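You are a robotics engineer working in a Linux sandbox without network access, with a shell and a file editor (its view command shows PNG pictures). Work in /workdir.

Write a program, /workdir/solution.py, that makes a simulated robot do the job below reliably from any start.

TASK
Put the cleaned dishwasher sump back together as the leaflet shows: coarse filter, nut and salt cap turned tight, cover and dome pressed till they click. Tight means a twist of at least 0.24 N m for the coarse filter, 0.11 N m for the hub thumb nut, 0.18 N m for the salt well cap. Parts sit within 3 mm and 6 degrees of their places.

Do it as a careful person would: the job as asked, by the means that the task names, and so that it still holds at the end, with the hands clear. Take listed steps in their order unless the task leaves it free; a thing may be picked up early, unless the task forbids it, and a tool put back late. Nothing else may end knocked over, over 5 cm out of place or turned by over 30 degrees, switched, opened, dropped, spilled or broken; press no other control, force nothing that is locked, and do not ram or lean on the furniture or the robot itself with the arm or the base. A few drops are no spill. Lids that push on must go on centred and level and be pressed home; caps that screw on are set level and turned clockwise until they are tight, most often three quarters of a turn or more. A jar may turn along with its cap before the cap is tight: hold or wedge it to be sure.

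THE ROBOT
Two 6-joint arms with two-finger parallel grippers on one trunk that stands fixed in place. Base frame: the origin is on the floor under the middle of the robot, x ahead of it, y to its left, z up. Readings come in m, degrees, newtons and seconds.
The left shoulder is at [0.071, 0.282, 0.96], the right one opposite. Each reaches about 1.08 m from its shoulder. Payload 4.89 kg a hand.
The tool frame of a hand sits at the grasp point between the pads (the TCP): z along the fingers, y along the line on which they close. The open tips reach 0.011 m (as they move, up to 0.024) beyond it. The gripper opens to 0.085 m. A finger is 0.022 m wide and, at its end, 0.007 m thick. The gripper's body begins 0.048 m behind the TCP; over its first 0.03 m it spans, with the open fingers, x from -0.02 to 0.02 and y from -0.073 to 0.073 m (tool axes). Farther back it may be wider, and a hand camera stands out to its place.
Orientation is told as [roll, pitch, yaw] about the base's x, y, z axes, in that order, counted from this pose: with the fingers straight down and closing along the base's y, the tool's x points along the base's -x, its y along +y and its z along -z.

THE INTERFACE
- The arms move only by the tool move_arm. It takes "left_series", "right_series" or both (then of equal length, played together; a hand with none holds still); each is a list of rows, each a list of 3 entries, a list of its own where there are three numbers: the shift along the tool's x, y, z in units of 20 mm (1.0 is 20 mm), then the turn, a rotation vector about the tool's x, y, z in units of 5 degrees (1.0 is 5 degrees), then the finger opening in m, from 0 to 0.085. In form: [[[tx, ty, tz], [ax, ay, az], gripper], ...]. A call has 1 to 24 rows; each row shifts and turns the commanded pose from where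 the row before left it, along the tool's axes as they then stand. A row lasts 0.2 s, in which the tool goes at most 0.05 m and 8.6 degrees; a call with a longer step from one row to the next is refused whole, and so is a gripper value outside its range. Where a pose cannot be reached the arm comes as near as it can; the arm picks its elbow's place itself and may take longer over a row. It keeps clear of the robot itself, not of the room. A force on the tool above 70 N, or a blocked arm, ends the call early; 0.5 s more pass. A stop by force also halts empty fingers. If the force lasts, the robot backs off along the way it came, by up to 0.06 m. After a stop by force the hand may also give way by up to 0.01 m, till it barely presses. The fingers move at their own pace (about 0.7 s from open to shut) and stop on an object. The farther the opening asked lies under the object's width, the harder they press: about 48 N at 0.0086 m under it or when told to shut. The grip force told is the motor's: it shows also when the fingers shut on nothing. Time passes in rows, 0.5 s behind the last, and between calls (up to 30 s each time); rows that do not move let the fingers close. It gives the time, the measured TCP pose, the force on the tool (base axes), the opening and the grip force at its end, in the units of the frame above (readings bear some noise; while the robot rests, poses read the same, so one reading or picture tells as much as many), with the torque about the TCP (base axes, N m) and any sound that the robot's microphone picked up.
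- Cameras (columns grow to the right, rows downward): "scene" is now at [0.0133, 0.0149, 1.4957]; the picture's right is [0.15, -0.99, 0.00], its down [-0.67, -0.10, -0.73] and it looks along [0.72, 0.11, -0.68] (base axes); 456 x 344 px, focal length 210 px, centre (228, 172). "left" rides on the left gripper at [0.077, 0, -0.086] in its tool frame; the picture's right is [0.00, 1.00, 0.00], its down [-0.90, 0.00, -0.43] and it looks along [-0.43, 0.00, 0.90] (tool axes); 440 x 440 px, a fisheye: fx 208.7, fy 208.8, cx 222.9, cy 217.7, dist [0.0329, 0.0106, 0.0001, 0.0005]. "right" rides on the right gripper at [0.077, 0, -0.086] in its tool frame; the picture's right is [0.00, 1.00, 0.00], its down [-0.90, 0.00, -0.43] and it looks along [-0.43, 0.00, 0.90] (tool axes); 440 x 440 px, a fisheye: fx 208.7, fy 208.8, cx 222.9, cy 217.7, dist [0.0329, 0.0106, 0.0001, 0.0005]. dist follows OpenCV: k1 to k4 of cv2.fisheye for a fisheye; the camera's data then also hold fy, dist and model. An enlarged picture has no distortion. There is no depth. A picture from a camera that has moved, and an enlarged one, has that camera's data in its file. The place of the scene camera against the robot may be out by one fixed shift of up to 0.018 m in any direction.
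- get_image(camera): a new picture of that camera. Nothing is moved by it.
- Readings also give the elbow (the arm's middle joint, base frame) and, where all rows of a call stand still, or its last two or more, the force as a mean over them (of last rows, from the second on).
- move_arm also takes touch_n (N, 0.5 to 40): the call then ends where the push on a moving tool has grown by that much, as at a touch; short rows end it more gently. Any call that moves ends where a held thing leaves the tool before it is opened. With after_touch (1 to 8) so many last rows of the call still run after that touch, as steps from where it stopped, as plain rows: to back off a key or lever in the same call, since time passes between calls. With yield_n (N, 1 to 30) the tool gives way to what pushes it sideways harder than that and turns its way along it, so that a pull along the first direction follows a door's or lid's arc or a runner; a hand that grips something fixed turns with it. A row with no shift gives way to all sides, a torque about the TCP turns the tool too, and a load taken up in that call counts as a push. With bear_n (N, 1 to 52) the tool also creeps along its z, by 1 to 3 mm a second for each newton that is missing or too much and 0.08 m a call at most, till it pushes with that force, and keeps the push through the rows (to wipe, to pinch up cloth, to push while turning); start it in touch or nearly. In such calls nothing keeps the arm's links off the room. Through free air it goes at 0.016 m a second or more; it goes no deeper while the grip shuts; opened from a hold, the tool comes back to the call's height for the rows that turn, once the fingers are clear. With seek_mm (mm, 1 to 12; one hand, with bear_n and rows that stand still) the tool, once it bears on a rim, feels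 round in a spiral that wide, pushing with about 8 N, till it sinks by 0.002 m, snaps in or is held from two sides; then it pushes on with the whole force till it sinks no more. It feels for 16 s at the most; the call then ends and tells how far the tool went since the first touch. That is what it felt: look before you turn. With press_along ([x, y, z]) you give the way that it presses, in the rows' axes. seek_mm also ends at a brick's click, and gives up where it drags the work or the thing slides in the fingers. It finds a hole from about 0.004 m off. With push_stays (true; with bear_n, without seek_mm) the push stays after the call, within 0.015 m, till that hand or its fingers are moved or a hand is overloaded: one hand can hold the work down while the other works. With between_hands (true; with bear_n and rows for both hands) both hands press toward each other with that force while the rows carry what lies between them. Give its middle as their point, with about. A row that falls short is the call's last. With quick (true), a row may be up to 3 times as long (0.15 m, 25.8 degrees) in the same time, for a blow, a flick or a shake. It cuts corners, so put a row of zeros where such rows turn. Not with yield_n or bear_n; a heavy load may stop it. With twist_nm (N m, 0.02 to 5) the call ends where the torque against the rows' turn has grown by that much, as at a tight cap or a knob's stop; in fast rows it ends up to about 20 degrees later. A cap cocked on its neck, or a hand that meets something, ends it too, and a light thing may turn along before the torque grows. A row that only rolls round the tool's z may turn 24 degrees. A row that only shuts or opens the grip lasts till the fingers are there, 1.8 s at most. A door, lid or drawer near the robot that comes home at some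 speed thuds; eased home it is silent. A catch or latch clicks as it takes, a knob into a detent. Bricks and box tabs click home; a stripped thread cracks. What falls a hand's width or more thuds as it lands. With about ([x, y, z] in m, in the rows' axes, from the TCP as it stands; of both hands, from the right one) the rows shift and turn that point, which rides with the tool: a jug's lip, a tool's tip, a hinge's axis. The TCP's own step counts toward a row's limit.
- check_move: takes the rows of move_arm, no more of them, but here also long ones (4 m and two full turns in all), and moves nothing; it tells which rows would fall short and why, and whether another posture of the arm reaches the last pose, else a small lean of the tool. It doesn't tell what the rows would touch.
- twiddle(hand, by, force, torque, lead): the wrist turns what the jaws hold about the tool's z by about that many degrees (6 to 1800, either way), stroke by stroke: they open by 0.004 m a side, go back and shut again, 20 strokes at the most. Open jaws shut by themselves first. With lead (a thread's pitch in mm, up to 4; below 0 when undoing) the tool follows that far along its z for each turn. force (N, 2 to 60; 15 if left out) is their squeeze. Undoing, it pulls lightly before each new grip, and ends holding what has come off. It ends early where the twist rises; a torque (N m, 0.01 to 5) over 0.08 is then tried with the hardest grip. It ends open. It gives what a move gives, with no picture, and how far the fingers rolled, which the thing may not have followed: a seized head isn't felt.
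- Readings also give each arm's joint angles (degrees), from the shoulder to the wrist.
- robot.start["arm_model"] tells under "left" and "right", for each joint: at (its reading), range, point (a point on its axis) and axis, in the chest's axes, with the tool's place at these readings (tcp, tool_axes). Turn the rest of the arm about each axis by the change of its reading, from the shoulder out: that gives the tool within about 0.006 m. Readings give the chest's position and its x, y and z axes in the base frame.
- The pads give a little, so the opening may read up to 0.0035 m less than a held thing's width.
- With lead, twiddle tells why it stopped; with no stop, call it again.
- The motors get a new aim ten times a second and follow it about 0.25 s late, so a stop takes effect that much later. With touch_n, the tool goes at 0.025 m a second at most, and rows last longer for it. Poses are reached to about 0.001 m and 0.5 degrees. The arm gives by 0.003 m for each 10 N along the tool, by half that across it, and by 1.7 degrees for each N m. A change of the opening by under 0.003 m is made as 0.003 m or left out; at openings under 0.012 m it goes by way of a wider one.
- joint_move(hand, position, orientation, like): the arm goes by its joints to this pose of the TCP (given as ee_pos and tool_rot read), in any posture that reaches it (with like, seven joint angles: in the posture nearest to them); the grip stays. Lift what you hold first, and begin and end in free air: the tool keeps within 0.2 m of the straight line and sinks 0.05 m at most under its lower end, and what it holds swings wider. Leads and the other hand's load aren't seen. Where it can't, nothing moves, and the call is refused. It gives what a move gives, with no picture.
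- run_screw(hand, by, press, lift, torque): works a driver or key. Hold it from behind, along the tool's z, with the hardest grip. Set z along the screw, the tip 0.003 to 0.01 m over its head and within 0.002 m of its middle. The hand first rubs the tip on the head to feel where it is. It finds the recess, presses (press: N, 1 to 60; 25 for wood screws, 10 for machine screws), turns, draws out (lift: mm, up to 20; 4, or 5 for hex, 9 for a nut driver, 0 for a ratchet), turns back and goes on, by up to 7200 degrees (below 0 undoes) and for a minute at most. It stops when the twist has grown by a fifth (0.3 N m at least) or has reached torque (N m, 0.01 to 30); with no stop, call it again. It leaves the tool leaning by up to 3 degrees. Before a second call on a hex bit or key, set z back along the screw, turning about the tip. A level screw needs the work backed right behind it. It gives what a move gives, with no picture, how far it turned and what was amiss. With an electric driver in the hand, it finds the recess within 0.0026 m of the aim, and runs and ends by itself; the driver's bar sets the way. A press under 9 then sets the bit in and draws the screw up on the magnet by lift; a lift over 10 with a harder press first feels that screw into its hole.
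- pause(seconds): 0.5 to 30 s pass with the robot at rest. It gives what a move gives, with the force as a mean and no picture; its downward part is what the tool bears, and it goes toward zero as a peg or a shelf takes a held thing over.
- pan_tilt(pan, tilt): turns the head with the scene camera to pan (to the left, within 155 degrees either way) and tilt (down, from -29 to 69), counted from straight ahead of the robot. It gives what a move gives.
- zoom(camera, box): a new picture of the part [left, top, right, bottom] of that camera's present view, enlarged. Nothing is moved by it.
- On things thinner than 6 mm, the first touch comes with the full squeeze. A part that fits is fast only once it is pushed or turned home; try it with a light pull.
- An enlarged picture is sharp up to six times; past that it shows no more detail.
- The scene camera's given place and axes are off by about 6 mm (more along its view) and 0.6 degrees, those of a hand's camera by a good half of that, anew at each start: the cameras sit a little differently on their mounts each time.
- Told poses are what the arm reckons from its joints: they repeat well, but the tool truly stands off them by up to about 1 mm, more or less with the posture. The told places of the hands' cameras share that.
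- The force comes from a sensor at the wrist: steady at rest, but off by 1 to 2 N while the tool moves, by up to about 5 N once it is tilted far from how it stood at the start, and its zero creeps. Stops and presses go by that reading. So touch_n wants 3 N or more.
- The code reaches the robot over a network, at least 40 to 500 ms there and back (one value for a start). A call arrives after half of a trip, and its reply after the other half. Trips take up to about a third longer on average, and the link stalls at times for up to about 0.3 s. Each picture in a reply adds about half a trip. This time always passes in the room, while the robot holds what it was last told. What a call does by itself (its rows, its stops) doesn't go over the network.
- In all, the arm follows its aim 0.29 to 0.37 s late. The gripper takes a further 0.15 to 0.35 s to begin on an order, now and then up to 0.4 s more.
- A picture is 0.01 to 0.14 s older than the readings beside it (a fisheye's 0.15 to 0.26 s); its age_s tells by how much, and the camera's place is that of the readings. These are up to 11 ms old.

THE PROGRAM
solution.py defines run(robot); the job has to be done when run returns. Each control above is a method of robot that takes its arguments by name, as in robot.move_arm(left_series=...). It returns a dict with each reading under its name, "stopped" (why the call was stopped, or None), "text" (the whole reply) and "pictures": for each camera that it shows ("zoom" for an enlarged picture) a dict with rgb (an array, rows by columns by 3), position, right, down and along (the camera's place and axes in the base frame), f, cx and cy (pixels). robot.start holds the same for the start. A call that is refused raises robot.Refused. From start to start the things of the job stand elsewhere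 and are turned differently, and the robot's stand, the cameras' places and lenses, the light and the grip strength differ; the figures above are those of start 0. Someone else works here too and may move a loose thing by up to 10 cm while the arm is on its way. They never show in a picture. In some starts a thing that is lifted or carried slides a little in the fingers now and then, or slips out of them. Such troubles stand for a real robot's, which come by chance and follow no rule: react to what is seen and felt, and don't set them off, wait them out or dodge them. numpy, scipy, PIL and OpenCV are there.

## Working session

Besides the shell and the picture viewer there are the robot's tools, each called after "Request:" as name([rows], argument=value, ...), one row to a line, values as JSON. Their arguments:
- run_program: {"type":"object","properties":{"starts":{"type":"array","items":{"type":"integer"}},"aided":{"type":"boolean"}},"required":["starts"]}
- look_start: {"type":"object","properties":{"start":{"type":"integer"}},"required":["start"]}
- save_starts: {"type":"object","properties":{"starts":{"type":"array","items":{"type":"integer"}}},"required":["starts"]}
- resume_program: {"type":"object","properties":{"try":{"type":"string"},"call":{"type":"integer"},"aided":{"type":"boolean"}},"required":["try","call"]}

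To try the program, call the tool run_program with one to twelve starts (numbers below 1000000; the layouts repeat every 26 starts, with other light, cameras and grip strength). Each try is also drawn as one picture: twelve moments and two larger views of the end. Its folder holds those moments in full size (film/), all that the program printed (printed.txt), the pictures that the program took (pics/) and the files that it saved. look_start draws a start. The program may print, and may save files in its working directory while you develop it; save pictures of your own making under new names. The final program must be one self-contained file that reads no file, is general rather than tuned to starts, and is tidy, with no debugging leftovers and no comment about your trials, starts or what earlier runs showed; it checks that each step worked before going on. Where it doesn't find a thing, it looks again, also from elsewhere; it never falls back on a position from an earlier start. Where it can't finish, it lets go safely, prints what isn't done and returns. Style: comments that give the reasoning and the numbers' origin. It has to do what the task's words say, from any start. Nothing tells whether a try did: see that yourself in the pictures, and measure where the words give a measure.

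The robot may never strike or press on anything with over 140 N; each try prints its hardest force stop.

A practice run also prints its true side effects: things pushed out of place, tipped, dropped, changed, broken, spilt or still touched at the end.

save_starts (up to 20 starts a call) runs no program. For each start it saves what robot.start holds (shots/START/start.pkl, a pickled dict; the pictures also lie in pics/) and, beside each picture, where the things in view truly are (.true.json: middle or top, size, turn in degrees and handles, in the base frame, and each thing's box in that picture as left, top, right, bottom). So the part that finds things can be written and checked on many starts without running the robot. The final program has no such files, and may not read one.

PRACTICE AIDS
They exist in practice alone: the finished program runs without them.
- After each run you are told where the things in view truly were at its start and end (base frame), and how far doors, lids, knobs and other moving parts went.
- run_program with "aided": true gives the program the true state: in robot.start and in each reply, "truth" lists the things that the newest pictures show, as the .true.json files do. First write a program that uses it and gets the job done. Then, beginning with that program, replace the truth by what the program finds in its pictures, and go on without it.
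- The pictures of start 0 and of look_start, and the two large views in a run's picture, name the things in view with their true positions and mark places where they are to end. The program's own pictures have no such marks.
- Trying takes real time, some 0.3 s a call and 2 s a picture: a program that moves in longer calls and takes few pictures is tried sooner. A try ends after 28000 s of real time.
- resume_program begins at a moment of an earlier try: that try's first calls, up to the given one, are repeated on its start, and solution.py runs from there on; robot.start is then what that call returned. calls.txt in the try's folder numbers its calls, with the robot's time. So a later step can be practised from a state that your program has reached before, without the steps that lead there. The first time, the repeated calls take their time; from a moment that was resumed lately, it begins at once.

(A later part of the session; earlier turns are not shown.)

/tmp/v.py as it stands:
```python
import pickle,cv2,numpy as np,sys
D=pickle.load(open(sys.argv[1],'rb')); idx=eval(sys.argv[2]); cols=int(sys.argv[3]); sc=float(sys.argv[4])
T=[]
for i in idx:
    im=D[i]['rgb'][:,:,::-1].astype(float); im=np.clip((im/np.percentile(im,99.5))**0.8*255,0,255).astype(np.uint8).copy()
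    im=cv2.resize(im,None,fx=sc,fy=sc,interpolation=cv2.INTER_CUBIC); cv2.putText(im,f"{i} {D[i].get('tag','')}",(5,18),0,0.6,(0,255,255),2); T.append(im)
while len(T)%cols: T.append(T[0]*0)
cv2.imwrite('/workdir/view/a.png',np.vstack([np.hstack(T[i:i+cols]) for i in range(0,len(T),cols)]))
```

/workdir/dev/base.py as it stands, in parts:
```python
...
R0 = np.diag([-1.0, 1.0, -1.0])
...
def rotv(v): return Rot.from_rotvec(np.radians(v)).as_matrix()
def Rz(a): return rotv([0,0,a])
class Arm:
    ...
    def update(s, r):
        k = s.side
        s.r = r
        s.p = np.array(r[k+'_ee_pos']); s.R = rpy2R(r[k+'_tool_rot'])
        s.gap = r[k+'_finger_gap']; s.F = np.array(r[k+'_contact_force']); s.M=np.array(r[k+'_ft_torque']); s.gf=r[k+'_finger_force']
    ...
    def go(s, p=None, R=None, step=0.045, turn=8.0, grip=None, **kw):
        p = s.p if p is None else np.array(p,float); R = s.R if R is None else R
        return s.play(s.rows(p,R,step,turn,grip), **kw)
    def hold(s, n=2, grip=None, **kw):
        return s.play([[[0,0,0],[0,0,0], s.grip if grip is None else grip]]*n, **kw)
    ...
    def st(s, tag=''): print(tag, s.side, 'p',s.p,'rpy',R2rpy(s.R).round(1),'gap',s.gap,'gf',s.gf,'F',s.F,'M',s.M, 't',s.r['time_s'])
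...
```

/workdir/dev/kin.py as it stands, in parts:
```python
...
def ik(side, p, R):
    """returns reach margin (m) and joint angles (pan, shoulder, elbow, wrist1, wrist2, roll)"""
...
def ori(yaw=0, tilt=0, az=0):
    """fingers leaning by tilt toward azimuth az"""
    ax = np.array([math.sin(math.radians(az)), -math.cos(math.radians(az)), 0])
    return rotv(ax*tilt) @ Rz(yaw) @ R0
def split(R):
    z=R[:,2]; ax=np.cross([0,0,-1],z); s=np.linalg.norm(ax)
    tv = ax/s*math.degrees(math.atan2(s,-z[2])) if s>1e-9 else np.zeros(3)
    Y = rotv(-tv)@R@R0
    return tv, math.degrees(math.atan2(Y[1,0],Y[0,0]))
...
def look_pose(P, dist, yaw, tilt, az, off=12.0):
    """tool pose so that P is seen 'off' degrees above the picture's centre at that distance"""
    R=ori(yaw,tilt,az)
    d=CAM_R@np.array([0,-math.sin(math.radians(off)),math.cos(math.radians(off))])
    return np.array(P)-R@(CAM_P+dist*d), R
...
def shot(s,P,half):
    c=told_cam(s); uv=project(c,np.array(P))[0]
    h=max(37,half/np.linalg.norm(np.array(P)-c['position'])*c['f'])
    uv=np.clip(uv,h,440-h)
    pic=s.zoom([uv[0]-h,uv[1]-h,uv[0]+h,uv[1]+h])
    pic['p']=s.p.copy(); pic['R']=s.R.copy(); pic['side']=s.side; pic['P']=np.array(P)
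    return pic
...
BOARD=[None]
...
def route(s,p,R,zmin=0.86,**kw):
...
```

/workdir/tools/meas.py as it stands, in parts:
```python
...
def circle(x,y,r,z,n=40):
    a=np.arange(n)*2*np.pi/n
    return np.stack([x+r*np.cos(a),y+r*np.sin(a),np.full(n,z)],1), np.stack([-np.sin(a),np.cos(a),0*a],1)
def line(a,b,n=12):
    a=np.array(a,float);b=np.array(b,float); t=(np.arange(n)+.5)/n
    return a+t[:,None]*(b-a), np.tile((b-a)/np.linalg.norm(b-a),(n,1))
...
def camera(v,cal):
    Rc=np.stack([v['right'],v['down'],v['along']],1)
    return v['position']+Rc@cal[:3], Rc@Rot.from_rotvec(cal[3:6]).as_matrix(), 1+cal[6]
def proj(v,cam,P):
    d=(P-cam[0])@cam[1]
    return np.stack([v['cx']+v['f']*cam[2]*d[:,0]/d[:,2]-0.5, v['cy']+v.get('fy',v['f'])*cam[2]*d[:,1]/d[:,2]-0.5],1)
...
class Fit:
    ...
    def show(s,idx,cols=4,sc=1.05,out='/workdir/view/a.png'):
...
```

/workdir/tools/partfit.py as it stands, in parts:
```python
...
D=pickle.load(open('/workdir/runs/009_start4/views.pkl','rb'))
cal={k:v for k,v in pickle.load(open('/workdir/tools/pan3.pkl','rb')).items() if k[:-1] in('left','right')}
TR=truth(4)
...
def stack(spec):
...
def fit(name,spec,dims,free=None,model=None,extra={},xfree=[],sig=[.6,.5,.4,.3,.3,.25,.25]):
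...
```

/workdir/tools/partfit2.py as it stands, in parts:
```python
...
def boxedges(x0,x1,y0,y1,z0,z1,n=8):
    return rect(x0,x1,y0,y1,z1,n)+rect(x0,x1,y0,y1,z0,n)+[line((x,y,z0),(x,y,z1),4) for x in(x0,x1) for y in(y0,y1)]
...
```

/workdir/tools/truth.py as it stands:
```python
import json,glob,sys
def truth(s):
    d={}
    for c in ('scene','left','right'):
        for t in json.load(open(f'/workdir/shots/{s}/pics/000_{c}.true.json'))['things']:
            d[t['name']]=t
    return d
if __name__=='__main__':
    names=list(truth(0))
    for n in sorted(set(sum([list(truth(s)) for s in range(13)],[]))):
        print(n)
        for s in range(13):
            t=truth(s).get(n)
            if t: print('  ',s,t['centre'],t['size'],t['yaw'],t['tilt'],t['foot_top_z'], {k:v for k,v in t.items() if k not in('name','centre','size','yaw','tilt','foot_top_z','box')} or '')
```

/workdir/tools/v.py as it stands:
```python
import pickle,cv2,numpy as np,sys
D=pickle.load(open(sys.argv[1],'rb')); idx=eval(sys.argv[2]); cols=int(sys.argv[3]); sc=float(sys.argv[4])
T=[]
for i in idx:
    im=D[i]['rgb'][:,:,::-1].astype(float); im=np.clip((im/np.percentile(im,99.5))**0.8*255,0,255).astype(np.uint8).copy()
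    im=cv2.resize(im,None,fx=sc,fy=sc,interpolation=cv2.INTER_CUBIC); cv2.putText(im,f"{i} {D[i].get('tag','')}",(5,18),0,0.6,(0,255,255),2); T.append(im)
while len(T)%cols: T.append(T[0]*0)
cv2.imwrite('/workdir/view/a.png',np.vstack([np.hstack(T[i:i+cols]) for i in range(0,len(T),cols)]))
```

View /workdir/view/b.png

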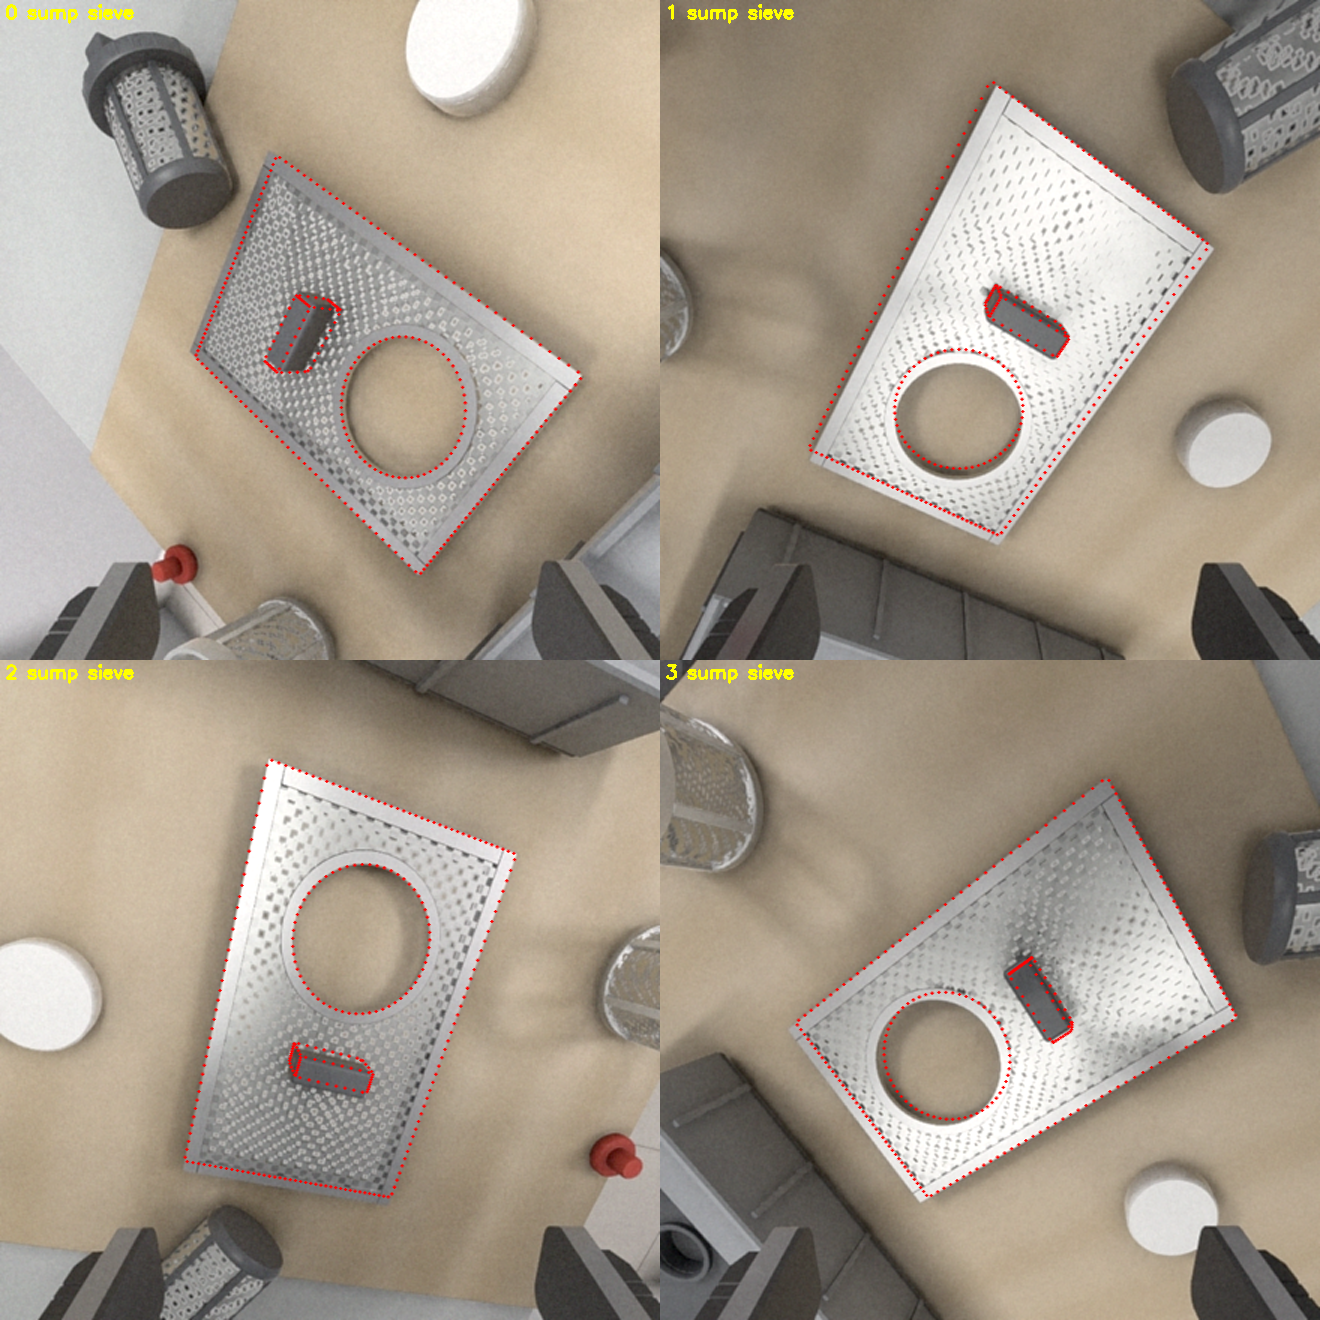

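View /workdir/view/a.png

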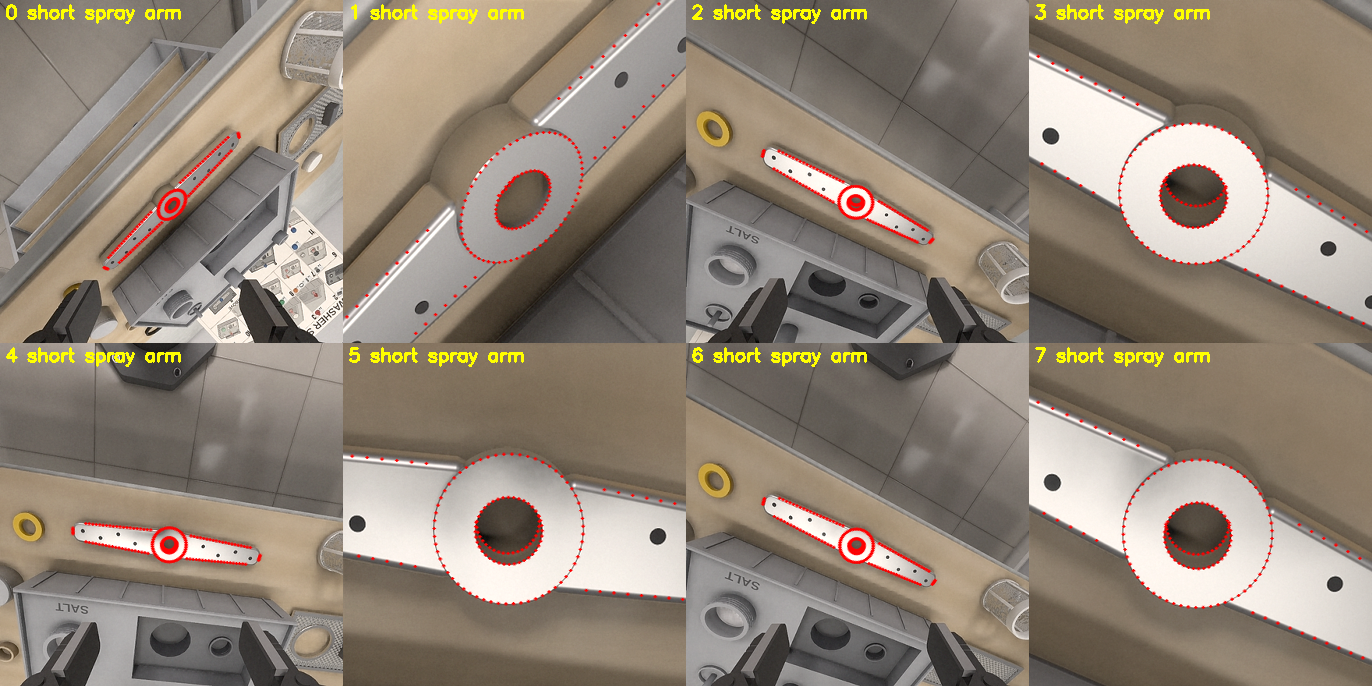

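```bash
cd /workdir/tools; cat >> partfit2.py <<'E'
if w=='s2':
  for t in (6,8):
    F=fit('sump sieve',None,dict(hx=79,hy=49,t=t,cx=32,cy=0,r=28,tx=-18,ty=0,tw=4,tl=15,th=24),model=sieve,extra=dict(yaw=-np.pi/20),xfree=['yaw'],sig=[1,1,1,.7,.7,.6,.5,.4,.4,.3,.3])
  F.show(range(4),2,1.5)
def coarse(p,eye):
    E=[];S=[]
    for ro,z0,z1 in((p['r0'],0,p['h0']),(p['r1'],p['h0'],p['h1']),(p['r2'],p['h1'],p['h2'])):
        S.append(('T',0,0,0,ro,z0,z1))
        if ro!=p['r1']: E+=[circle(0,0,ro,z1,60),circle(0,0,ro,z0,60)]
        E+=sil(0,0,ro,z0,z1,eye)
    b=(-p['fl'],p['fl'],-p['fw'],p['fw'],p['h2'],p['h3'])
    return E+boxedges(*b),S+[('B',)+b]
if w=='c':
    import partfit
    def pose(p,v):
        R=Rot.from_euler('ZYZ',[p['yaw']*10,p['ti']*10,p['sp']*10]).as_matrix()
        return R,np.array([p['X'],p['Y'],p['Z']])-R@[0,0,.035]
    partfit.pose=pose
    for yaw,sp in eval(sys.argv[2]):
        F=fit('coarse filter',None,dict(r0=21.5,h0=6,r1=20.5,h1=50,r2=26.5,h2=58,h3=70,fl=17,fw=4),model=coarse,extra=dict(Z=.7695,yaw=np.radians(yaw)/10,ti=np.pi/20,sp=np.radians(sp)/10),xfree=['Z','yaw','ti','sp'],sig=[1,1,1,.7,.7,.6,.5,.4,.4,.3,.3])
    F.show(range(4),2,1.5)
E
python partfit2.py s2; cp ../view/a.png ../view/b.png; python partfit2.py c "[(61,0)]"
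```

```text
sump sieve sg 0.3 n 1123 meanW 0.797 rms 0.30 step 0.019
{'X': 785.08, 'Y': 394.33, 'Z': 748.4, 'yaw': -157.14, 'hx': 78.86, 'hy': 48.93, 't': 9.94, 'cx': 32.0, 'cy': -0.05, 'r': 27.24, 'tx': -19.86, 'ty': -0.19, 'tw': 5.34, 'tl': 15.42, 'th': 24.37}
sump sieve sg 0.3 n 1123 meanW 0.797 rms 0.30 step 0.010
{'X': 785.08, 'Y': 394.33, 'Z': 748.4, 'yaw': -157.15, 'hx': 78.86, 'hy': 48.93, 't': 9.94, 'cx': 32.0, 'cy': -0.05, 'r': 27.24, 'tx': -19.86, 'ty': -0.19, 'tw': 5.34, 'tl': 15.42, 'th': 24.38}
coarse filter sg 0.3 n 998 meanW 0.735 rms 0.71 step 0.077
{'X': 816.3, 'Y': 524.23, 'Z': 769.53, 'yaw': 106.52, 'ti': 157.15, 'sp': 0.59, 'r0': 20.12, 'h0': 5.88, 'r1': 19.6, 'h1': 49.66, 'r2': 26.01, 'h2': 57.61, 'h3': 69.56, 'fl': 20.35, 'fw': 4.92}
```

View /workdir/view/a.png

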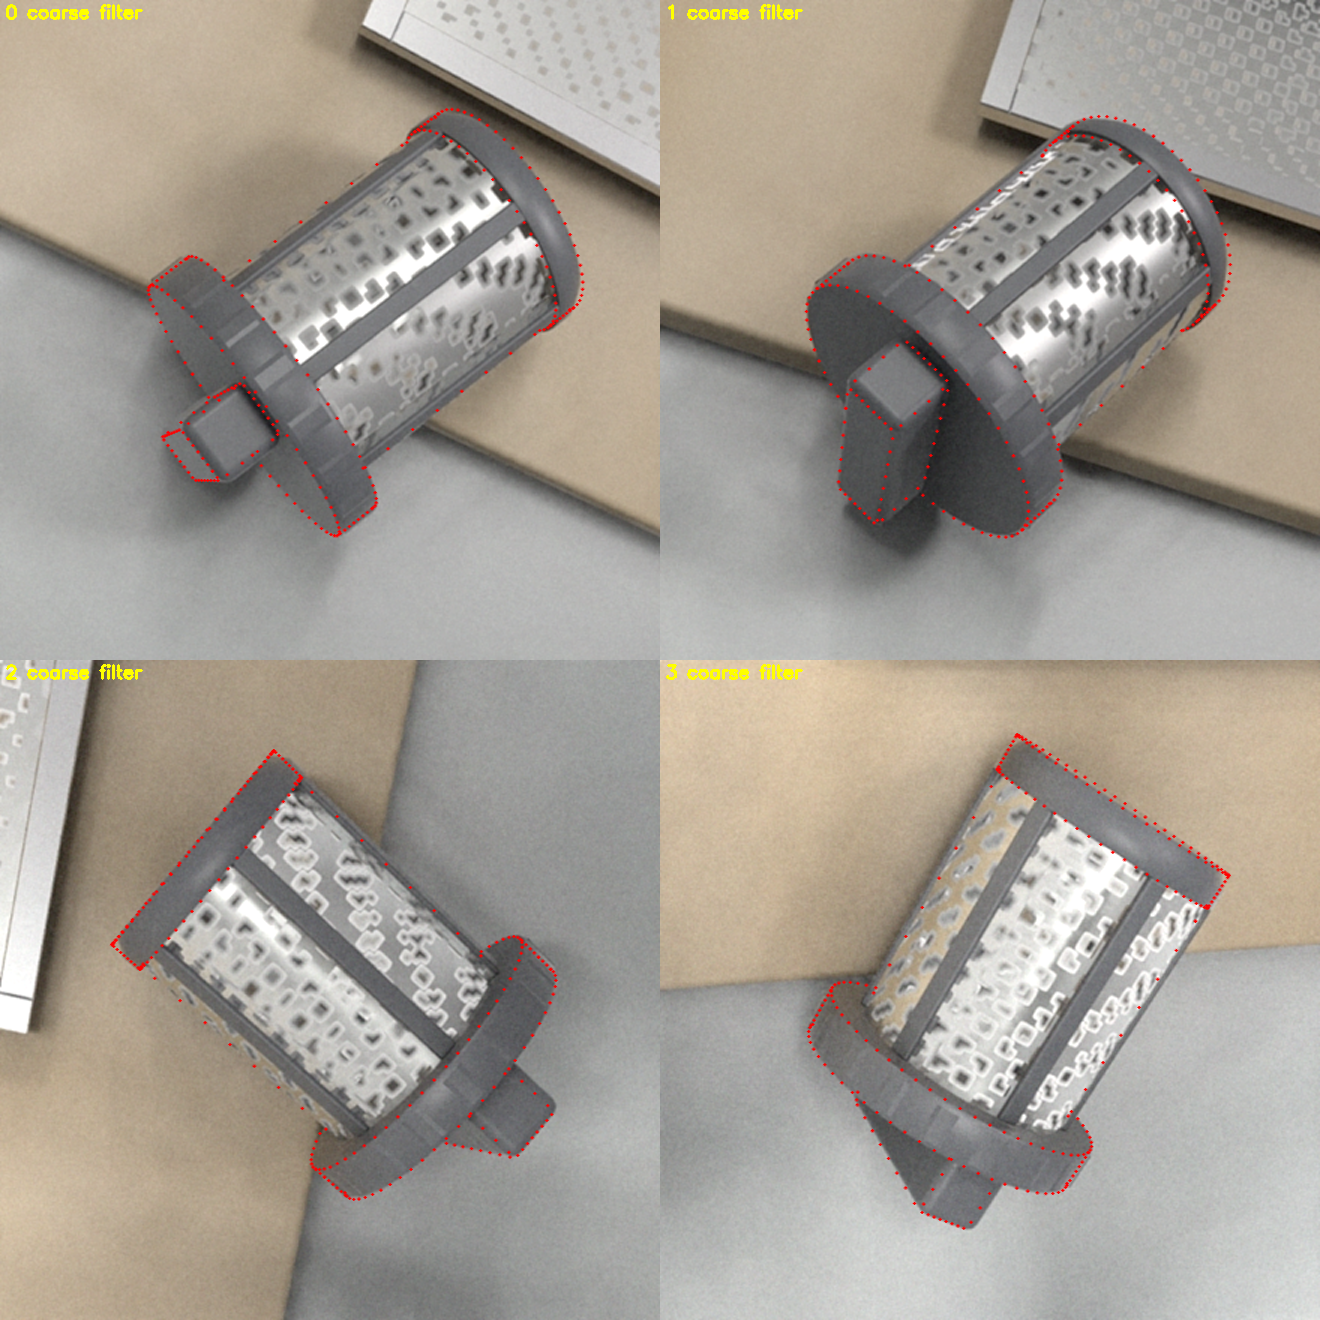

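```bash
cd /workdir; python - <<'E'
import pickle,numpy as np
s=pickle.load(open('shots/2/start.pkl','rb'))
print(s.keys())
import pprint
for side in ('left','right'):
    print(side); pprint.pprint(s['arm_model'][side],width=200)
for k in range(13):
    s=pickle.load(open(f'shots/{k}/start.pkl','rb')); print(k,s['left_ee_pos'],s['left_tool_rot'],s['left_joint angles'],'|',s['right_ee_pos'],s['right_tool_rot'],s['right_joint angles'])
E
python tools/truth.py | grep -A13 -E "^(sump pan|coarse|short)" | cut -c1-110
```

```text
dict_keys(['stopped', 'text', 'time_s', 'left_ee_pos', 'left_tool_rot', 'left_contact_force', 'left_ft_torque', 'left_finger_gap', 'left_finger_force', 'left_joint angles', 'left_elbow', 'right_ee_pos', 'right_tool_rot', 'right_contact_force', 'right_ft_torque', 'right_finger_gap', 'right_finger_force', 'right_joint angles', 'right_elbow', 'chest position', 'chest axes', 'head pan, tilt', 'pictures', 'arm_model'])
left
{'at': [-20.98, -29.69, 0.0, 130.86, 101.23, 90.0, -20.98],
 'axis': [[0.0, 0.0, -1.0], [-0.3581, 0.9337, 0.0], [0.0, 0.0, 0.0], [-0.3581, 0.9337, 0.0], [0.3581, -0.9337, 0.0], [0.9337, 0.3581, 0.001], [-0.0009, -0.0004, 1.0]],
 'point': [[0.06, 0.42, 0.0], [0.1094, 0.2911, 0.0], [0.1094, 0.2911, 0.0], [-0.134, 0.3381, 0.3692], [0.2251, 0.4758, 0.2933], [0.2705, 0.3572, 0.2933], [0.364, 0.3931, 0.1934]],
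 'range': [[-170.0, 170.0], [-95.0, 112.0], [0.0, 0.0], [2.0, 164.0], [-66.0, 273.0], [-170.0, 170.0], [-175.0, 175.0]],
 'slides': [False, False, False, False, False, False, False],
 'tcp': [0.3641, 0.3931, 0.0513],
 'tool_axes': [[-1.0, -0.0001, -0.0009], [-0.0001, 1.0, 0.0004], [0.0009, 0.0004, -1.0]]}
right
{'at': [-11.88, 17.18, 0.0, 89.46, 106.67, 89.98, -11.85],
 'axis': [[0.0, 0.0, 1.0], [0.2058, 0.9786, 0.0], [0.0, 0.0, 0.0], [0.2058, 0.9786, 0.0], [-0.2058, -0.9786, 0.0], [-0.9786, 0.2058, -0.0006], [0.0007, 0.0003, -1.0]],
 'point': [[0.06, -0.42, 0.0], [0.0884, -0.285, 0.0], [0.0884, -0.285, 0.0], [0.1843, -0.439, 0.406], [0.5518, -0.5163, 0.2938], [0.578, -0.392, 0.2938], [0.6759, -0.4126, 0.1939]],
 'range': [[-170.0, 170.0], [-95.0, 112.0], [0.0, 0.0], [2.0, 164.0], [-66.0, 273.0], [-170.0, 170.0], [-175.0, 175.0]],
 'slides': [False, False, False, False, False, False, False],
 'tcp': [0.676, -0.4125, 0.0518],
 'tool_axes': [[-1.0, 0.0005, -0.0007], [0.0005, 1.0, 0.0003], [0.0007, 0.0003, -1.0]]}
0 [0.5969, 0.3278, 1.0511] [-0.1, -0.1, -0.1] [-4.5, 6.2, 0.0, 97.0, 103.2, 89.9, -4.6] | [0.5499, -0.1095, 1.1205] [0.0, 0.0, 0.0] [19.0, 9.8, 0.0, 82.6, 92.4, 90.0, 19.0]
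1 [0.5327, 0.1741, 1.0989] [0.0, 0.0, -0.1] [12.9, 3.5, 0.0, 92.8, 96.3, 90.0, 12.9] | [0.558, -0.2311, 1.0201] [0.0, 0.0, 0.0] [6.2, 5.8, 0.0, 102.1, 107.9, 90.0, 6.2]
2 [0.3641, 0.393, 1.0112] [0.0, -0.1, 0.0] [-21.0, -29.7, 0.0, 130.9, 101.2, 90.0, -21.0] | [0.6759, -0.4125, 1.0119] [0.0, 0.0, 0.0] [-11.9, 17.2, 0.0, 89.5, 106.7, 90.0, -11.8]
3 [0.3467, 0.1724, 1.09] [0.0, 0.1, -0.1] [20.0, -18.7, 0.0, 113.2, 94.4, 89.9, 19.9] | [0.5882, -0.2519, 1.0798] [0.0, 0.1, -0.1] [3.7, 6.9, 0.0, 91.9, 98.7, 90.0, 3.8]
4 [0.6467, 0.4077, 1.0827] [0.0, 0.0, -0.1] [-12.0, 11.2, 0.0, 86.5, 97.7, 90.0, -12.1] | [0.5907, -0.1152, 1.1023] [0.0, 0.1, -0.1] [17.2, 14.5, 0.0, 79.4, 93.8, 90.0, 17.3]
5 [0.5088, 0.2352, 1.0633] [0.0, 0.0, 0.0] [6.3, -2.3, 0.0, 104.0, 101.6, 90.0, 6.4] | [0.5269, -0.19, 1.0731] [0.0, 0.1, 0.0] [11.3, 2.3, 0.0, 97.9, 100.1, 90.0, 11.3]
6 [0.5973, 0.2478, 1.1207] [0.0, 0.0, -0.1] [-148.5, -78.2, 0.0, 42.0, -36.2, 90.0, -148.6] | [0.6697, -0.3283, 1.0202] [0.0, 0.0, -0.1] [-4.0, 17.0, 0.0, 88.5, 105.5, 90.0, -3.9]
7 [0.5001, 0.2529, 1.0455] [0.0, 0.0, 0.0] [4.2, -3.9, 0.0, 108.2, 104.3, 90.0, 4.1] | [0.536, -0.1646, 1.0221] [0.1, 0.0, 0.0] [13.9, 6.7, 0.0, 100.8, 107.6, 90.0, 13.8]
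8 [0.4964, 0.26, 1.0393] [0.0, 0.0, 0.0] [3.4, -4.5, 0.0, 109.6, 105.1, 90.0, 3.3] | [0.5088, -0.2342, 1.0418] [0.0, 0.0, 0.0] [6.5, -1.6, 0.0, 106.5, 104.9, 90.0, 6.5]
9 [0.5648, 0.3762, 1.0919] [0.0, 0.0, 0.0] [-10.4, 0.0, 0.0, 97.5, 97.5, 90.0, -10.4] | [0.552, -0.098, 1.0442] [0.1, 0.0, -0.1] [20.0, 12.3, 0.0, 90.8, 103.2, 90.0, 20.1]
10 [0.6552, 0.2757, 1.0754] [0.0, 0.0, -0.1] [1.0, 14.9, 0.0, 83.0, 97.9, 90.0, 0.9] | [0.5313, -0.1771, 1.0389] [0.0, -0.1, 0.0] [12.7, 4.7, 0.0, 100.5, 105.3, 90.0, 12.7]
11 [0.3968, 0.2591, 1.0934] [0.0, 0.1, -0.1] [4.5, -19.6, 0.0, 113.2, 93.5, 90.0, 4.4] | [0.6446, -0.2562, 1.0514] [0.0, -0.1, 0.0] [2.9, 14.7, 0.0, 86.7, 101.5, 90.0, 2.9]
12 [0.4942, 0.2651, 1.0433] [0.0, 0.0, 0.0] [2.8, -5.2, 0.0, 109.7, 104.4, 90.0, 2.8] | [0.6001, -0.27, 1.0133] [0.0, 0.1, 0.0] [1.7, 9.9, 0.0, 98.5, 108.3, 90.0, 1.7]
coarse filter
   0 [0.963, 0.458, 0.773] [0.053, 0.053, 0.07] -146.0 83 [0.743, 0.804] 
   1 [0.953, 0.332, 0.773] [0.053, 0.053, 0.07] 146.0 83 [0.743, 0.804] 
   2 [0.971, 0.21, 0.773] [0.053, 0.053, 0.07] 15.0 83 [0.743, 0.804] 
   3 [0.924, 0.3, 0.773] [0.053, 0.053, 0.07] 88.0 83 [0.743, 0.804] 
   4 [0.816, 0.525, 0.77] [0.053, 0.053, 0.07] 61.0 90 [0.743, 0.796] 
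   5 [0.973, 0.309, 0.773] [0.053, 0.053, 0.07] 170.0 83 [0.743, 0.804] 
   6 [0.947, 0.257, 0.773] [0.053, 0.053, 0.07] -118.0 83 [0.743, 0.804] 
   7 [0.981, 0.232, 0.773] [0.053, 0.053, 0.07] 27.0 83 [0.743, 0.804] 
   8 [0.944, 0.347, 0.773] [0.053, 0.053, 0.07] 173.0 83 [0.743, 0.804] 
   9 [0.708, 0.425, 0.773] [0.053, 0.053, 0.07] -51.0 83 [0.743, 0.804] 
   10 [0.722, 0.429, 0.773] [0.053, 0.053, 0.07] 110.0 83 [0.743, 0.804] 
   11 [0.901, 0.313, 0.773] [0.053, 0.053, 0.07] -11.0 83 [0.743, 0.804] 
   12 [0.88, 0.276, 0.773] [0.053, 0.053, 0.07] 116.0 83 [0.743, 0.804] 
--
short spray arm
   0 [0.72, 0.13, 0.757] [0.224, 0.04, 0.016] -90.0 0 [0.749, 0.765] 
   1 [0.67, 0.03, 0.757] [0.224, 0.04, 0.016] -90.0 0 [0.749, 0.765] 
   2 [0.72, -0.07, 0.757] [0.224, 0.04, 0.016] -90.0 0 [0.749, 0.765] 
   3 [0.655, 0.062, 0.757] [0.224, 0.04, 0.016] -90.0 0 [0.749, 0.765] 
   4 [0.67, 0.13, 0.757] [0.224, 0.04, 0.016] -90.0 0 [0.749, 0.765] 
   5 [0.696, 0.048, 0.757] [0.224, 0.04, 0.016] 79.0 0 [0.749, 0.765] 
   6 [0.67, -0.02, 0.757] [0.224, 0.04, 0.016] -90.0 0 [0.749, 0.765] 
   7 [0.67, 0.03, 0.757] [0.224, 0.04, 0.016] -90.0 0 [0.749, 0.765] 
   8 [0.678, 0.074, 0.757] [0.224, 0.04, 0.016] 91.0 0 [0.749, 0.765] 
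   9 [0.72, 0.13, 0.757] [0.224, 0.04, 0.016] -90.0 0 [0.749, 0.765] 
   10 [0.72, 0.08, 0.757] [0.224, 0.04, 0.016] -90.0 0 [0.749, 0.765] 
   11 [0.72, 0.08, 0.757] [0.224, 0.04, 0.016] -90.0 0 [0.749, 0.765] 
   12 [0.68, -0.024, 0.757] [0.224, 0.04, 0.016] 91.0 0 [0.749, 0.765] 
--
sump pan
   0 [0.894, 0.091, 0.812] [0.3, 0.244, 0.127] 86.0 0 [0.749, 0.876] 
   1 [0.847, 0.03, 0.812] [0.3, 0.244, 0.127] -90.0 0 [0.749, 0.876] 
   2 [0.897, -0.07, 0.812] [0.3, 0.244, 0.127] -90.0 0 [0.749, 0.876] 
   3 [0.847, 0.03, 0.812] [0.3, 0.244, 0.127] -90.0 0 [0.749, 0.876] 
   4 [0.847, 0.13, 0.812] [0.3, 0.244, 0.127] -90.0 0 [0.749, 0.876] 
   5 [0.894, 0.097, 0.812] [0.3, 0.244, 0.127] -90.0 0 [0.749, 0.876] 
   6 [0.847, -0.02, 0.812] [0.3, 0.244, 0.127] -90.0 0 [0.749, 0.876] 
   7 [0.847, 0.03, 0.812] [0.3, 0.244, 0.127] -90.0 0 [0.749, 0.876] 
   8 [0.847, 0.03, 0.812] [0.3, 0.244, 0.127] -90.0 0 [0.749, 0.876] 
   9 [0.897, 0.13, 0.812] [0.3, 0.244, 0.127] -90.0 0 [0.749, 0.876] 
   10 [0.897, 0.08, 0.812] [0.3, 0.244, 0.127] -90.0 0 [0.749, 0.876] 
   11 [0.897, 0.08, 0.812] [0.3, 0.244, 0.127] -90.0 0 [0.749, 0.876] 
   12 [0.847, 0.03, 0.812] [0.3, 0.244, 0.127] -90.0 0 [0.749, 0.876] 
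```

```bash
cd /workdir; cat > dev/e5.py <<'E'
import pickle
Z=0.7484
def tip(g): return 0.011+math.sqrt(0.0575**2-(g/2-0.0055)**2)-0.044
def seat(x,y): return np.array([0.83545+y*1e-3,0.12897-x*1e-3,Z])
def gp(P,h,w,yaw,tilt=0,xo=0):
    """tool pose with tip centre h above P"""
    R=Rz(yaw)@R0@rotv([0,tilt,0])
    return np.array(P)+[0,0,h]-R@[xo,0,tip(w)],R
def say(a,tag,r=None):
    a.st(tag); t=a.r['text']; print('    ',[l for l in t.split('\n') if not any(l.startswith(k) for k in('left_','right_','time_s','chest','head'))])
def pick(a,P,h,w,yaw,tilt=0,sq=0.004):
    p,R=gp(P,h,w,yaw,tilt)
    a.route(np.r_[p[:2],0.89],R,grip=min(.085,w+0.016)); a.go(p+[0,0,.02],R); a.go(p,R,step=.01); say(a,'down')
    a.hold(5,grip=w-sq); say(a,'gripped'); a.go(np.r_[p[:2],0.92],R); say(a,'lifted')
    PICS.append(a.shot(a.p+a.R[:,2]*.02,.05))
def put(a,P,h,w,yaw,tilt=0,touch=5,over=.003,above=.025):
    p,R=gp(P,h,w,yaw,tilt)
    a.route(np.r_[p[:2],0.92],R); a.go(p+[0,0,above],R); a.hold(2); say(a,'hover'); PICS.append(a.shot(a.p+a.R[:,2]*.02,.05))
    a.go(p-[0,0,over],R,step=.002,touch_n=touch); say(a,'put %.1f'%((a.p[2]-p[2])*1e3))
    return p,R
def let(a,w,up=0.92):
    a.hold(4,grip=w+.008); a.go(np.r_[a.p[:2],up]); say(a,'up'); PICS.append(a.shot(a.p+a.R[:,2]*.08,.05))
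PICS=[]
def run(robot):
    BOARD[0]=np.array([.82,.13])
    L=Arm(robot,'left'); a=Arm(robot,'right')
    try:
        L.route([.55,.15,1.0],ori(0))
        for yaw,az in((0,90),):
            for P,d in (([.55,.15,1.07],.3),):
                p,R=look_pose(P,d,90,55,90,off=0); print(ik('right',p,R),p)
                a.route(p,R); PICS.append(a.shot(P,.13))
                L.hold(5,grip=.02); PICS.append(a.shot(P,.13))
                L.go(R=ori(90)); L.hold(2); PICS.append(a.shot(P,.13))
                L.hold(5,grip=.085); PICS.append(a.shot(P,.13))
        a.route([.6,-.3,1.0],ori(0)); L.route([.6,.42,1.0],ori(0))
        w=.058
        pick(a,[.97534,-.09537,Z],.0045,w,20,-17); put(a,seat(95,-50),.060+.0045,w,20,-17); let(a,w)
        pick(a,[.86512,-.24326,Z],.008,w,20,0); p,R=put(a,seat(95,-50),.064+.008,w,20,0)
        a.hold(3); say(a,'held'); a.hold(3,bear_n=8); say(a,'bear')
        for i in range(3):
            r=robot.twiddle(hand='right',by=180,force=25,torque=0.25,lead=3); a.update(r); say(a,'twiddle %d'%i)
        a.grip=a.gap
        let(a,w)
    finally:
        pickle.dump(PICS,open('pics.pkl','wb'))
E
cat dev/base.py dev/kin.py dev/e5.py > solution.py; python - <<'E'
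exec(open('/workdir/solution.py').read())
for t in(-17,17):
    p,R=gp([.97534,-.09537,Z],.0045,.058,20,t); print(t,R[:,2],ik('right',p,R),ik('right',np.r_[p[:2],.92],R))
p,R=look_pose([.55,.15,1.07],.3,90,55,90,off=0); print(p,R,ik('right',p,R))
E
```

```text
-17 [ 0.2747  0.1    -0.9563] (0.027944027047063225, 10.873810903674906, 30.082208488232283, -8.733703345093181) (0.011502015622119277, 10.873810903674906, 19.2669222967354, -8.733703345093181)
17 [-0.2747 -0.1    -0.9563] (-0.12907661556877226, 12.213223091716365, 0.0, -7.450440009373113) (-0.15174575658839085, 12.213223091716365, 0.0, -7.450440009373113)
[ 0.55   -0.0313  1.1333] [[-0.     -1.      0.    ]
 [-0.5736  0.      0.8192]
 [-0.8192  0.     -0.5736]] (0.31151546699905264, 6.47703217013054, 103.675207713962, -78.80400205095651)
```

Request:
run_program(starts=[4], aided=true)

```text
start 4: the program ran to its end; ended at 132 s after 45 calls; force stops 0; side effects: none; picture: runs/010_start4/film.png
truly, at the start (base frame, m): sump pan middle [0.847, 0.13, 0.812], turned -90.0 degrees; check valve middle [0.625, 0.426, 0.759], turned 84.0 degrees; sump sieve middle [0.785, 0.395, 0.761], turned -90.0 degrees; fine filter middle [0.649, 0.344, 0.782], turned 29.0 degrees; bearing ring middle [0.674, -0.035, 0.753], turned 55.0 degrees; short spray arm middle [0.67, 0.13, 0.757], turned -90.0 degrees; float middle [0.776, -0.175, 0.757], turned 141.0 degrees; salt seal middle [0.975, -0.094, 0.753], turned 58.0 degrees; feed pipe middle [0.674, -0.261, 0.784], turned 152.0 degrees; pump cover middle [0.896, 0.413, 0.757], turned 7.0 degrees; coarse filter middle [0.816, 0.525, 0.77], turned 61.0 degrees; hub thumb nut middle [0.717, -0.14, 0.758], turned 22.0 degrees; float dome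 middle [0.75, -0.073, 0.763], turned -138.0 degrees; salt well cap middle [0.865, -0.242, 0.758], turned 47.0 degrees
truly, at the end (base frame, m): sump pan middle [0.847, 0.129, 0.812], turned -90.0 degrees; check valve middle [0.625, 0.426, 0.759], turned 84.0 degrees; sump sieve middle [0.785, 0.395, 0.761], turned -90.0 degrees; fine filter middle [0.649, 0.344, 0.782], turned 29.0 degrees; bearing ring middle [0.674, -0.035, 0.753], turned 55.0 degrees; short spray arm middle [0.67, 0.13, 0.757], turned -90.0 degrees; float middle [0.776, -0.175, 0.757], turned 141.0 degrees; salt seal middle [0.976, -0.095, 0.753], turned 57.0 degrees; feed pipe middle [0.674, -0.261, 0.784], turned 152.0 degrees; pump cover middle [0.896, 0.413, 0.757], turned 7.0 degrees; coarse filter middle [0.816, 0.525, 0.77], turned 61.0 degrees; hub thumb nut middle [0.717, -0.14, 0.758], turned 22.0 degrees; float dome middle [0.75, -0.073, 0.763], turned -138.0 degrees; salt well cap middle [0.785, 0.034, 0.828], turned -130.0 degrees; sump board middle [0.82, 0.13, 0.75], turned -90.0 degrees; sump leaflet middle [1.155, 0.187, 0.873], turned -93.0 degrees
urn about the tool's z of: [170.0, -170.0]"]
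down right p [ 0.8659 -0.2432  0.776 ] rpy [-0.1  0.  20.1] gap 0.0745 gf 0.1 F [-0.3  0.2 -0.4] M [-0.02 -0.03 -0.01] t 55.9
     ["right joints allow a turn about the tool's z of: [190.0, -150.0]"]
gripped right p [ 0.8657 -0.2433  0.7761] rpy [-0.1  0.  20.1] gap 0.0575 gf 18.9 F [-0.2  0.2 -0.5] M [-0.05 -0.01 -0.01] t 58.3
     ["right joints allow a turn about the tool's z of: [190.0, -150.0]"]
lifted right p [ 0.8657 -0.243   0.9195] rpy [-0.1  0.1 20.1] gap 0.0575 gf 19.0 F [-0.5  0.  -1.3] M [ 0.   -0.12 -0.02] t 59.9
     ["right joints allow a turn about the tool's z of: [190.0, -150.0]"]
hover right p [0.7853 0.0336 0.8648] rpy [ 0.   0.  20.1] gap 0.0575 gf 18.7 F [-0.7 -0.3  0.1] M [ 0.05 -0.09 -0.04] t 65.2
     ["right joints allow a turn about the tool's z of: [170.0, -170.0]"]
STOP stopped in row 10 (right hand): the force on the tool changed by as much as was asked; the commanded pose now lies on the row's line, as far along as the tool got
put 10.8 right p [0.7852 0.0343 0.8507] rpy [ 0.  -0.1 20.1] gap 0.0575 gf 18.1 F [-0.7  1.1  0.7] M [-0.11 -0.16 -0.02] t 68.1
     ["right joints allow a turn about the tool's z of: [170.0, -170.0]", "stopped in row 10 (right hand): the force on the tool changed by as much as was asked; the commanded pose now lies on the row's line, as far along as the tool got"]
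held right p [0.7852 0.0342 0.8507] rpy [ 0.1 -0.1 20.1] gap 0.0575 gf 17.9 F [-0.6  3.6  0.1] M [-0.11 -0.13 -0.03] t 69.5
     ["right joints allow a turn about the tool's z of: [170.0, -170.0]"]
bear right p [0.7852 0.0342 0.8507] rpy [ 0.1 -0.2 20. ] gap 0.0575 gf 17.8 F [-3.2  2.5  8.9] M [-0.15 -0.13 -0.05] t 70.8
     ["right joints allow a turn about the tool's z of: [170.0, -170.0]"]
twiddle 0 right p [0.7847 0.034  0.8495] rpy [-0.4 -0.3 20.5] gap 0.0716 gf 0.0 F [-0.2  0.6 -0.4] M [-0.06 -0.02 -0.03] t 90.2
     ['fingers rolled: 180.0', 'strokes: 3']
twiddle 1 right p [0.7848 0.0342 0.8482] rpy [-0.7 -0.2 20.4] gap 0.0716 gf 0.1 F [-0.3  0.7 -0.8] M [-0.08 -0.04 -0.01] t 109.6
     ['fingers rolled: 180.0', 'strokes: 3']
twiddle 2 right p [0.7848 0.0346 0.8476] rpy [-1.4 -0.5 20.2] gap 0.0716 gf 0.2 F [-0.3  0.2 -0.6] M [-0.03 -0.06 -0.05] t 128.9
     ['fingers rolled: 180.0', 'strokes: 3']
up right p [0.7849 0.0336 0.9195] rpy [-1.4 -0.5 20.2] gap 0.0664 gf 0.1 F [ 0.2  0.4 -1.1] M [-0.06  0.01 -0.02] t 131.9
     ["right joints allow a turn about the tool's z of: [170.0, -170.0]"]
```

```bash
cd /workdir; grep -v "joints allow" runs/010_start4/printed.txt | head -12; python tools/v.py runs/010_start4/pics.pkl "range(10)" 4 0.78
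```

```text
(0.31151546699905264, 6.47703217013054, 103.675207713962, -78.80400205095651) [ 0.55   -0.0313  1.1333]
down right p [ 0.9696 -0.0975  0.7721] rpy [  0.4 -16.8  19.9] gap 0.074 gf 0.0 F [-0.6 -0.7  0.7] M [ 0.08 -0.05  0.  ] t 33.6
gripped right p [ 0.9696 -0.0975  0.7721] rpy [  0.4 -16.7  19.9] gap 0.0548 gf 0.9 F [-0.5 -0.8  0.6] M [ 0.1  -0.04  0.  ] t 35.8
lifted right p [ 0.9696 -0.0962  0.9197] rpy [ -0.1 -16.9  20. ] gap 0.054 gf 0.0 F [-0.5  0.3 -0.8] M [-0.02 -0.09 -0.06] t 37.4
hover right p [0.7803 0.0319 0.8568] rpy [ -0.1 -17.1  20. ] gap 0.054 gf 0.0 F [-0.3 -0.2 -0.4] M [ 0.03 -0.08  0.  ] t 42.6
put -1.4 right p [0.7799 0.0317 0.8301] rpy [  0.2 -17.3  19.9] gap 0.0543 gf 0.4 F [-1.5  0.1  4. ] M [-0.09 -0.11 -0.06] t 46.6
up right p [0.7792 0.0322 0.9202] rpy [  0.3 -16.8  19.8] gap 0.0664 gf 0.0 F [-0.1 -0.6 -1.5] M [ 0.14 -0.06 -0.02] t 50.1
down right p [ 0.8659 -0.2432  0.776 ] rpy [-0.1  0.  20.1] gap 0.0745 gf 0.1 F [-0.3  0.2 -0.4] M [-0.02 -0.03 -0.01] t 55.9
gripped right p [ 0.8657 -0.2433  0.7761] rpy [-0.1  0.  20.1] gap 0.0575 gf 18.9 F [-0.2  0.2 -0.5] M [-0.05 -0.01 -0.01] t 58.3
lifted right p [ 0.8657 -0.243   0.9195] rpy [-0.1  0.1 20.1] gap 0.0575 gf 19.0 F [-0.5  0.  -1.3] M [ 0.   -0.12 -0.02] t 59.9
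hover right p [0.7853 0.0336 0.8648] rpy [ 0.   0.  20.1] gap 0.0575 gf 18.7 F [-0.7 -0.3  0.1] M [ 0.05 -0.09 -0.04] t 65.2
STOP stopped in row 10 (right hand): the force on the tool changed by as much as was asked; the commanded pose now lies on the row's line, as far along as the tool got
```

View /workdir/view/a.png

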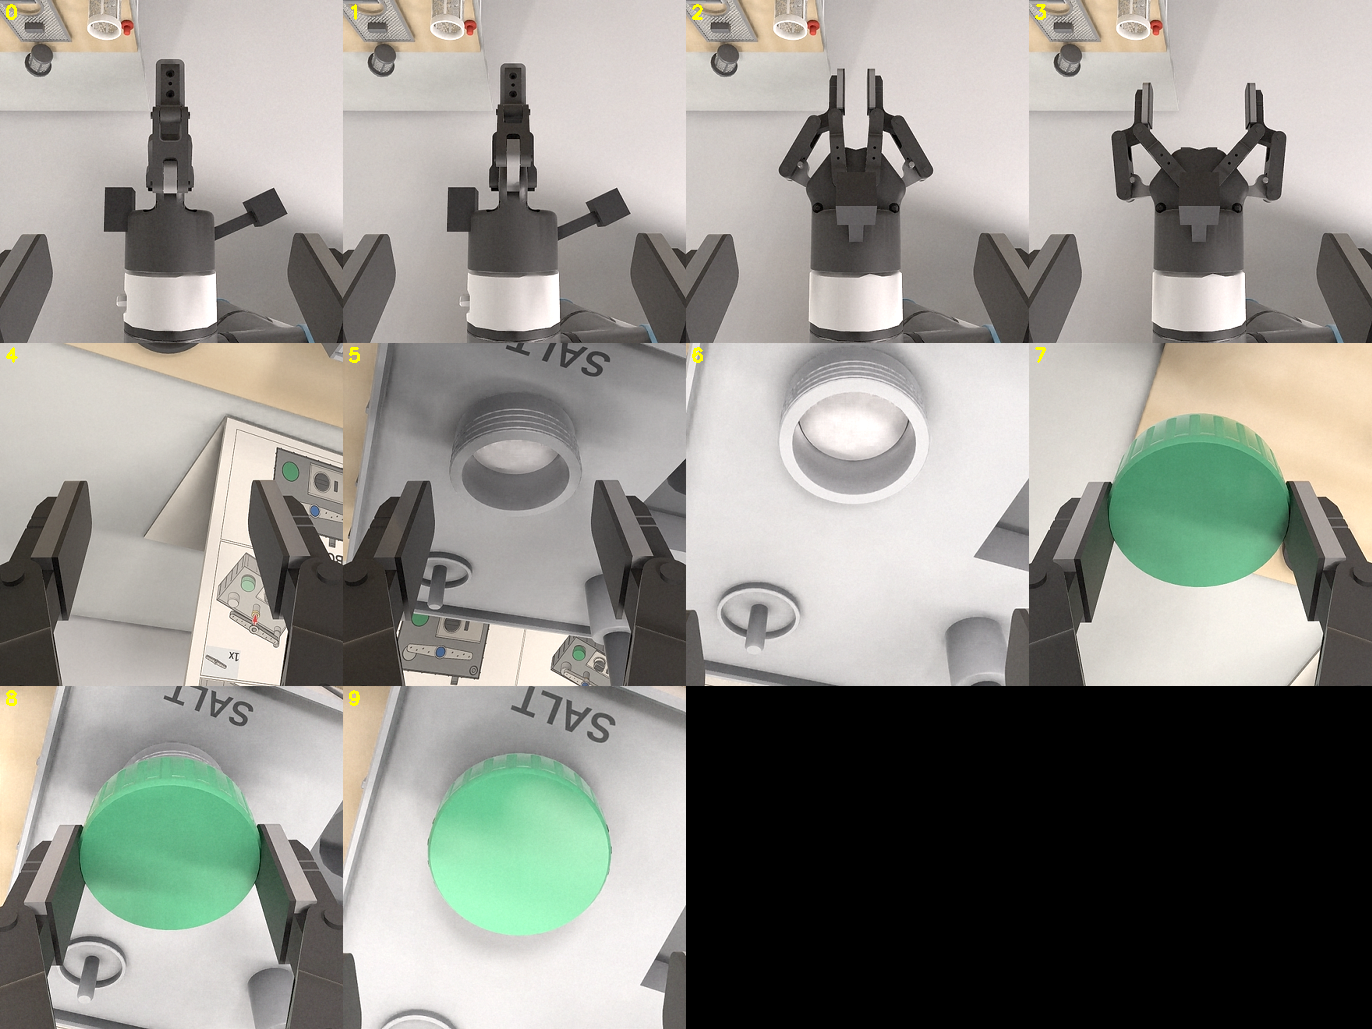

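```bash
cd /workdir; cat > tools/grip.py <<'E'
import sys; sys.path.insert(0,'/workdir/tools')
from meas import *
D=pickle.load(open('/workdir/runs/010_start4/pics.pkl','rb'))
cal=pickle.load(open('/workdir/tools/pan3.pkl','rb')); c=np.array([cal[f'right{i}'] for i in range(7)])
exec(open('/workdir/dev/base.py').read())
out=[]
for i,yaw in((0,0),(2,90),(3,90)):
    v=D[i]; cam=camera(v,c); R=Rz(yaw)@R0; p=np.array([.55,.15,1.0])
    a,b=np.meshgrid(np.arange(-110,110,.5)*1e-3,np.arange(-210,40,.5)*1e-3)
    P=np.stack([a,0*a,b] if yaw==0 else [0*a,a,b],-1).reshape(-1,3)@R.T+p
    uv=proj(v,cam,P).reshape(a.shape+(2,)).astype(np.float32)
    im=cv2.remap(v['rgb'][:,:,::-1],uv[...,0],uv[...,1],cv2.INTER_CUBIC); im=((im/255.)**.6*255).astype(np.uint8).copy()
    for k in range(-100,101,20): cv2.line(im,(2*(k+110),0),(2*(k+110),500),(0,200,0),1); cv2.putText(im,str(k),(2*(k+110),495),0,.35,(0,0,255))
    for k in range(-200,41,20): cv2.line(im,(0,2*(k+210)),(440,2*(k+210)),(0,200,0),1); cv2.putText(im,str(k),(0,2*(k+210)),0,.35,(0,0,255))
    out.append(im)
cv2.imwrite('/workdir/view/a.png',np.hstack(out))
E
python tools/grip.py
```

```text
(no output)
```

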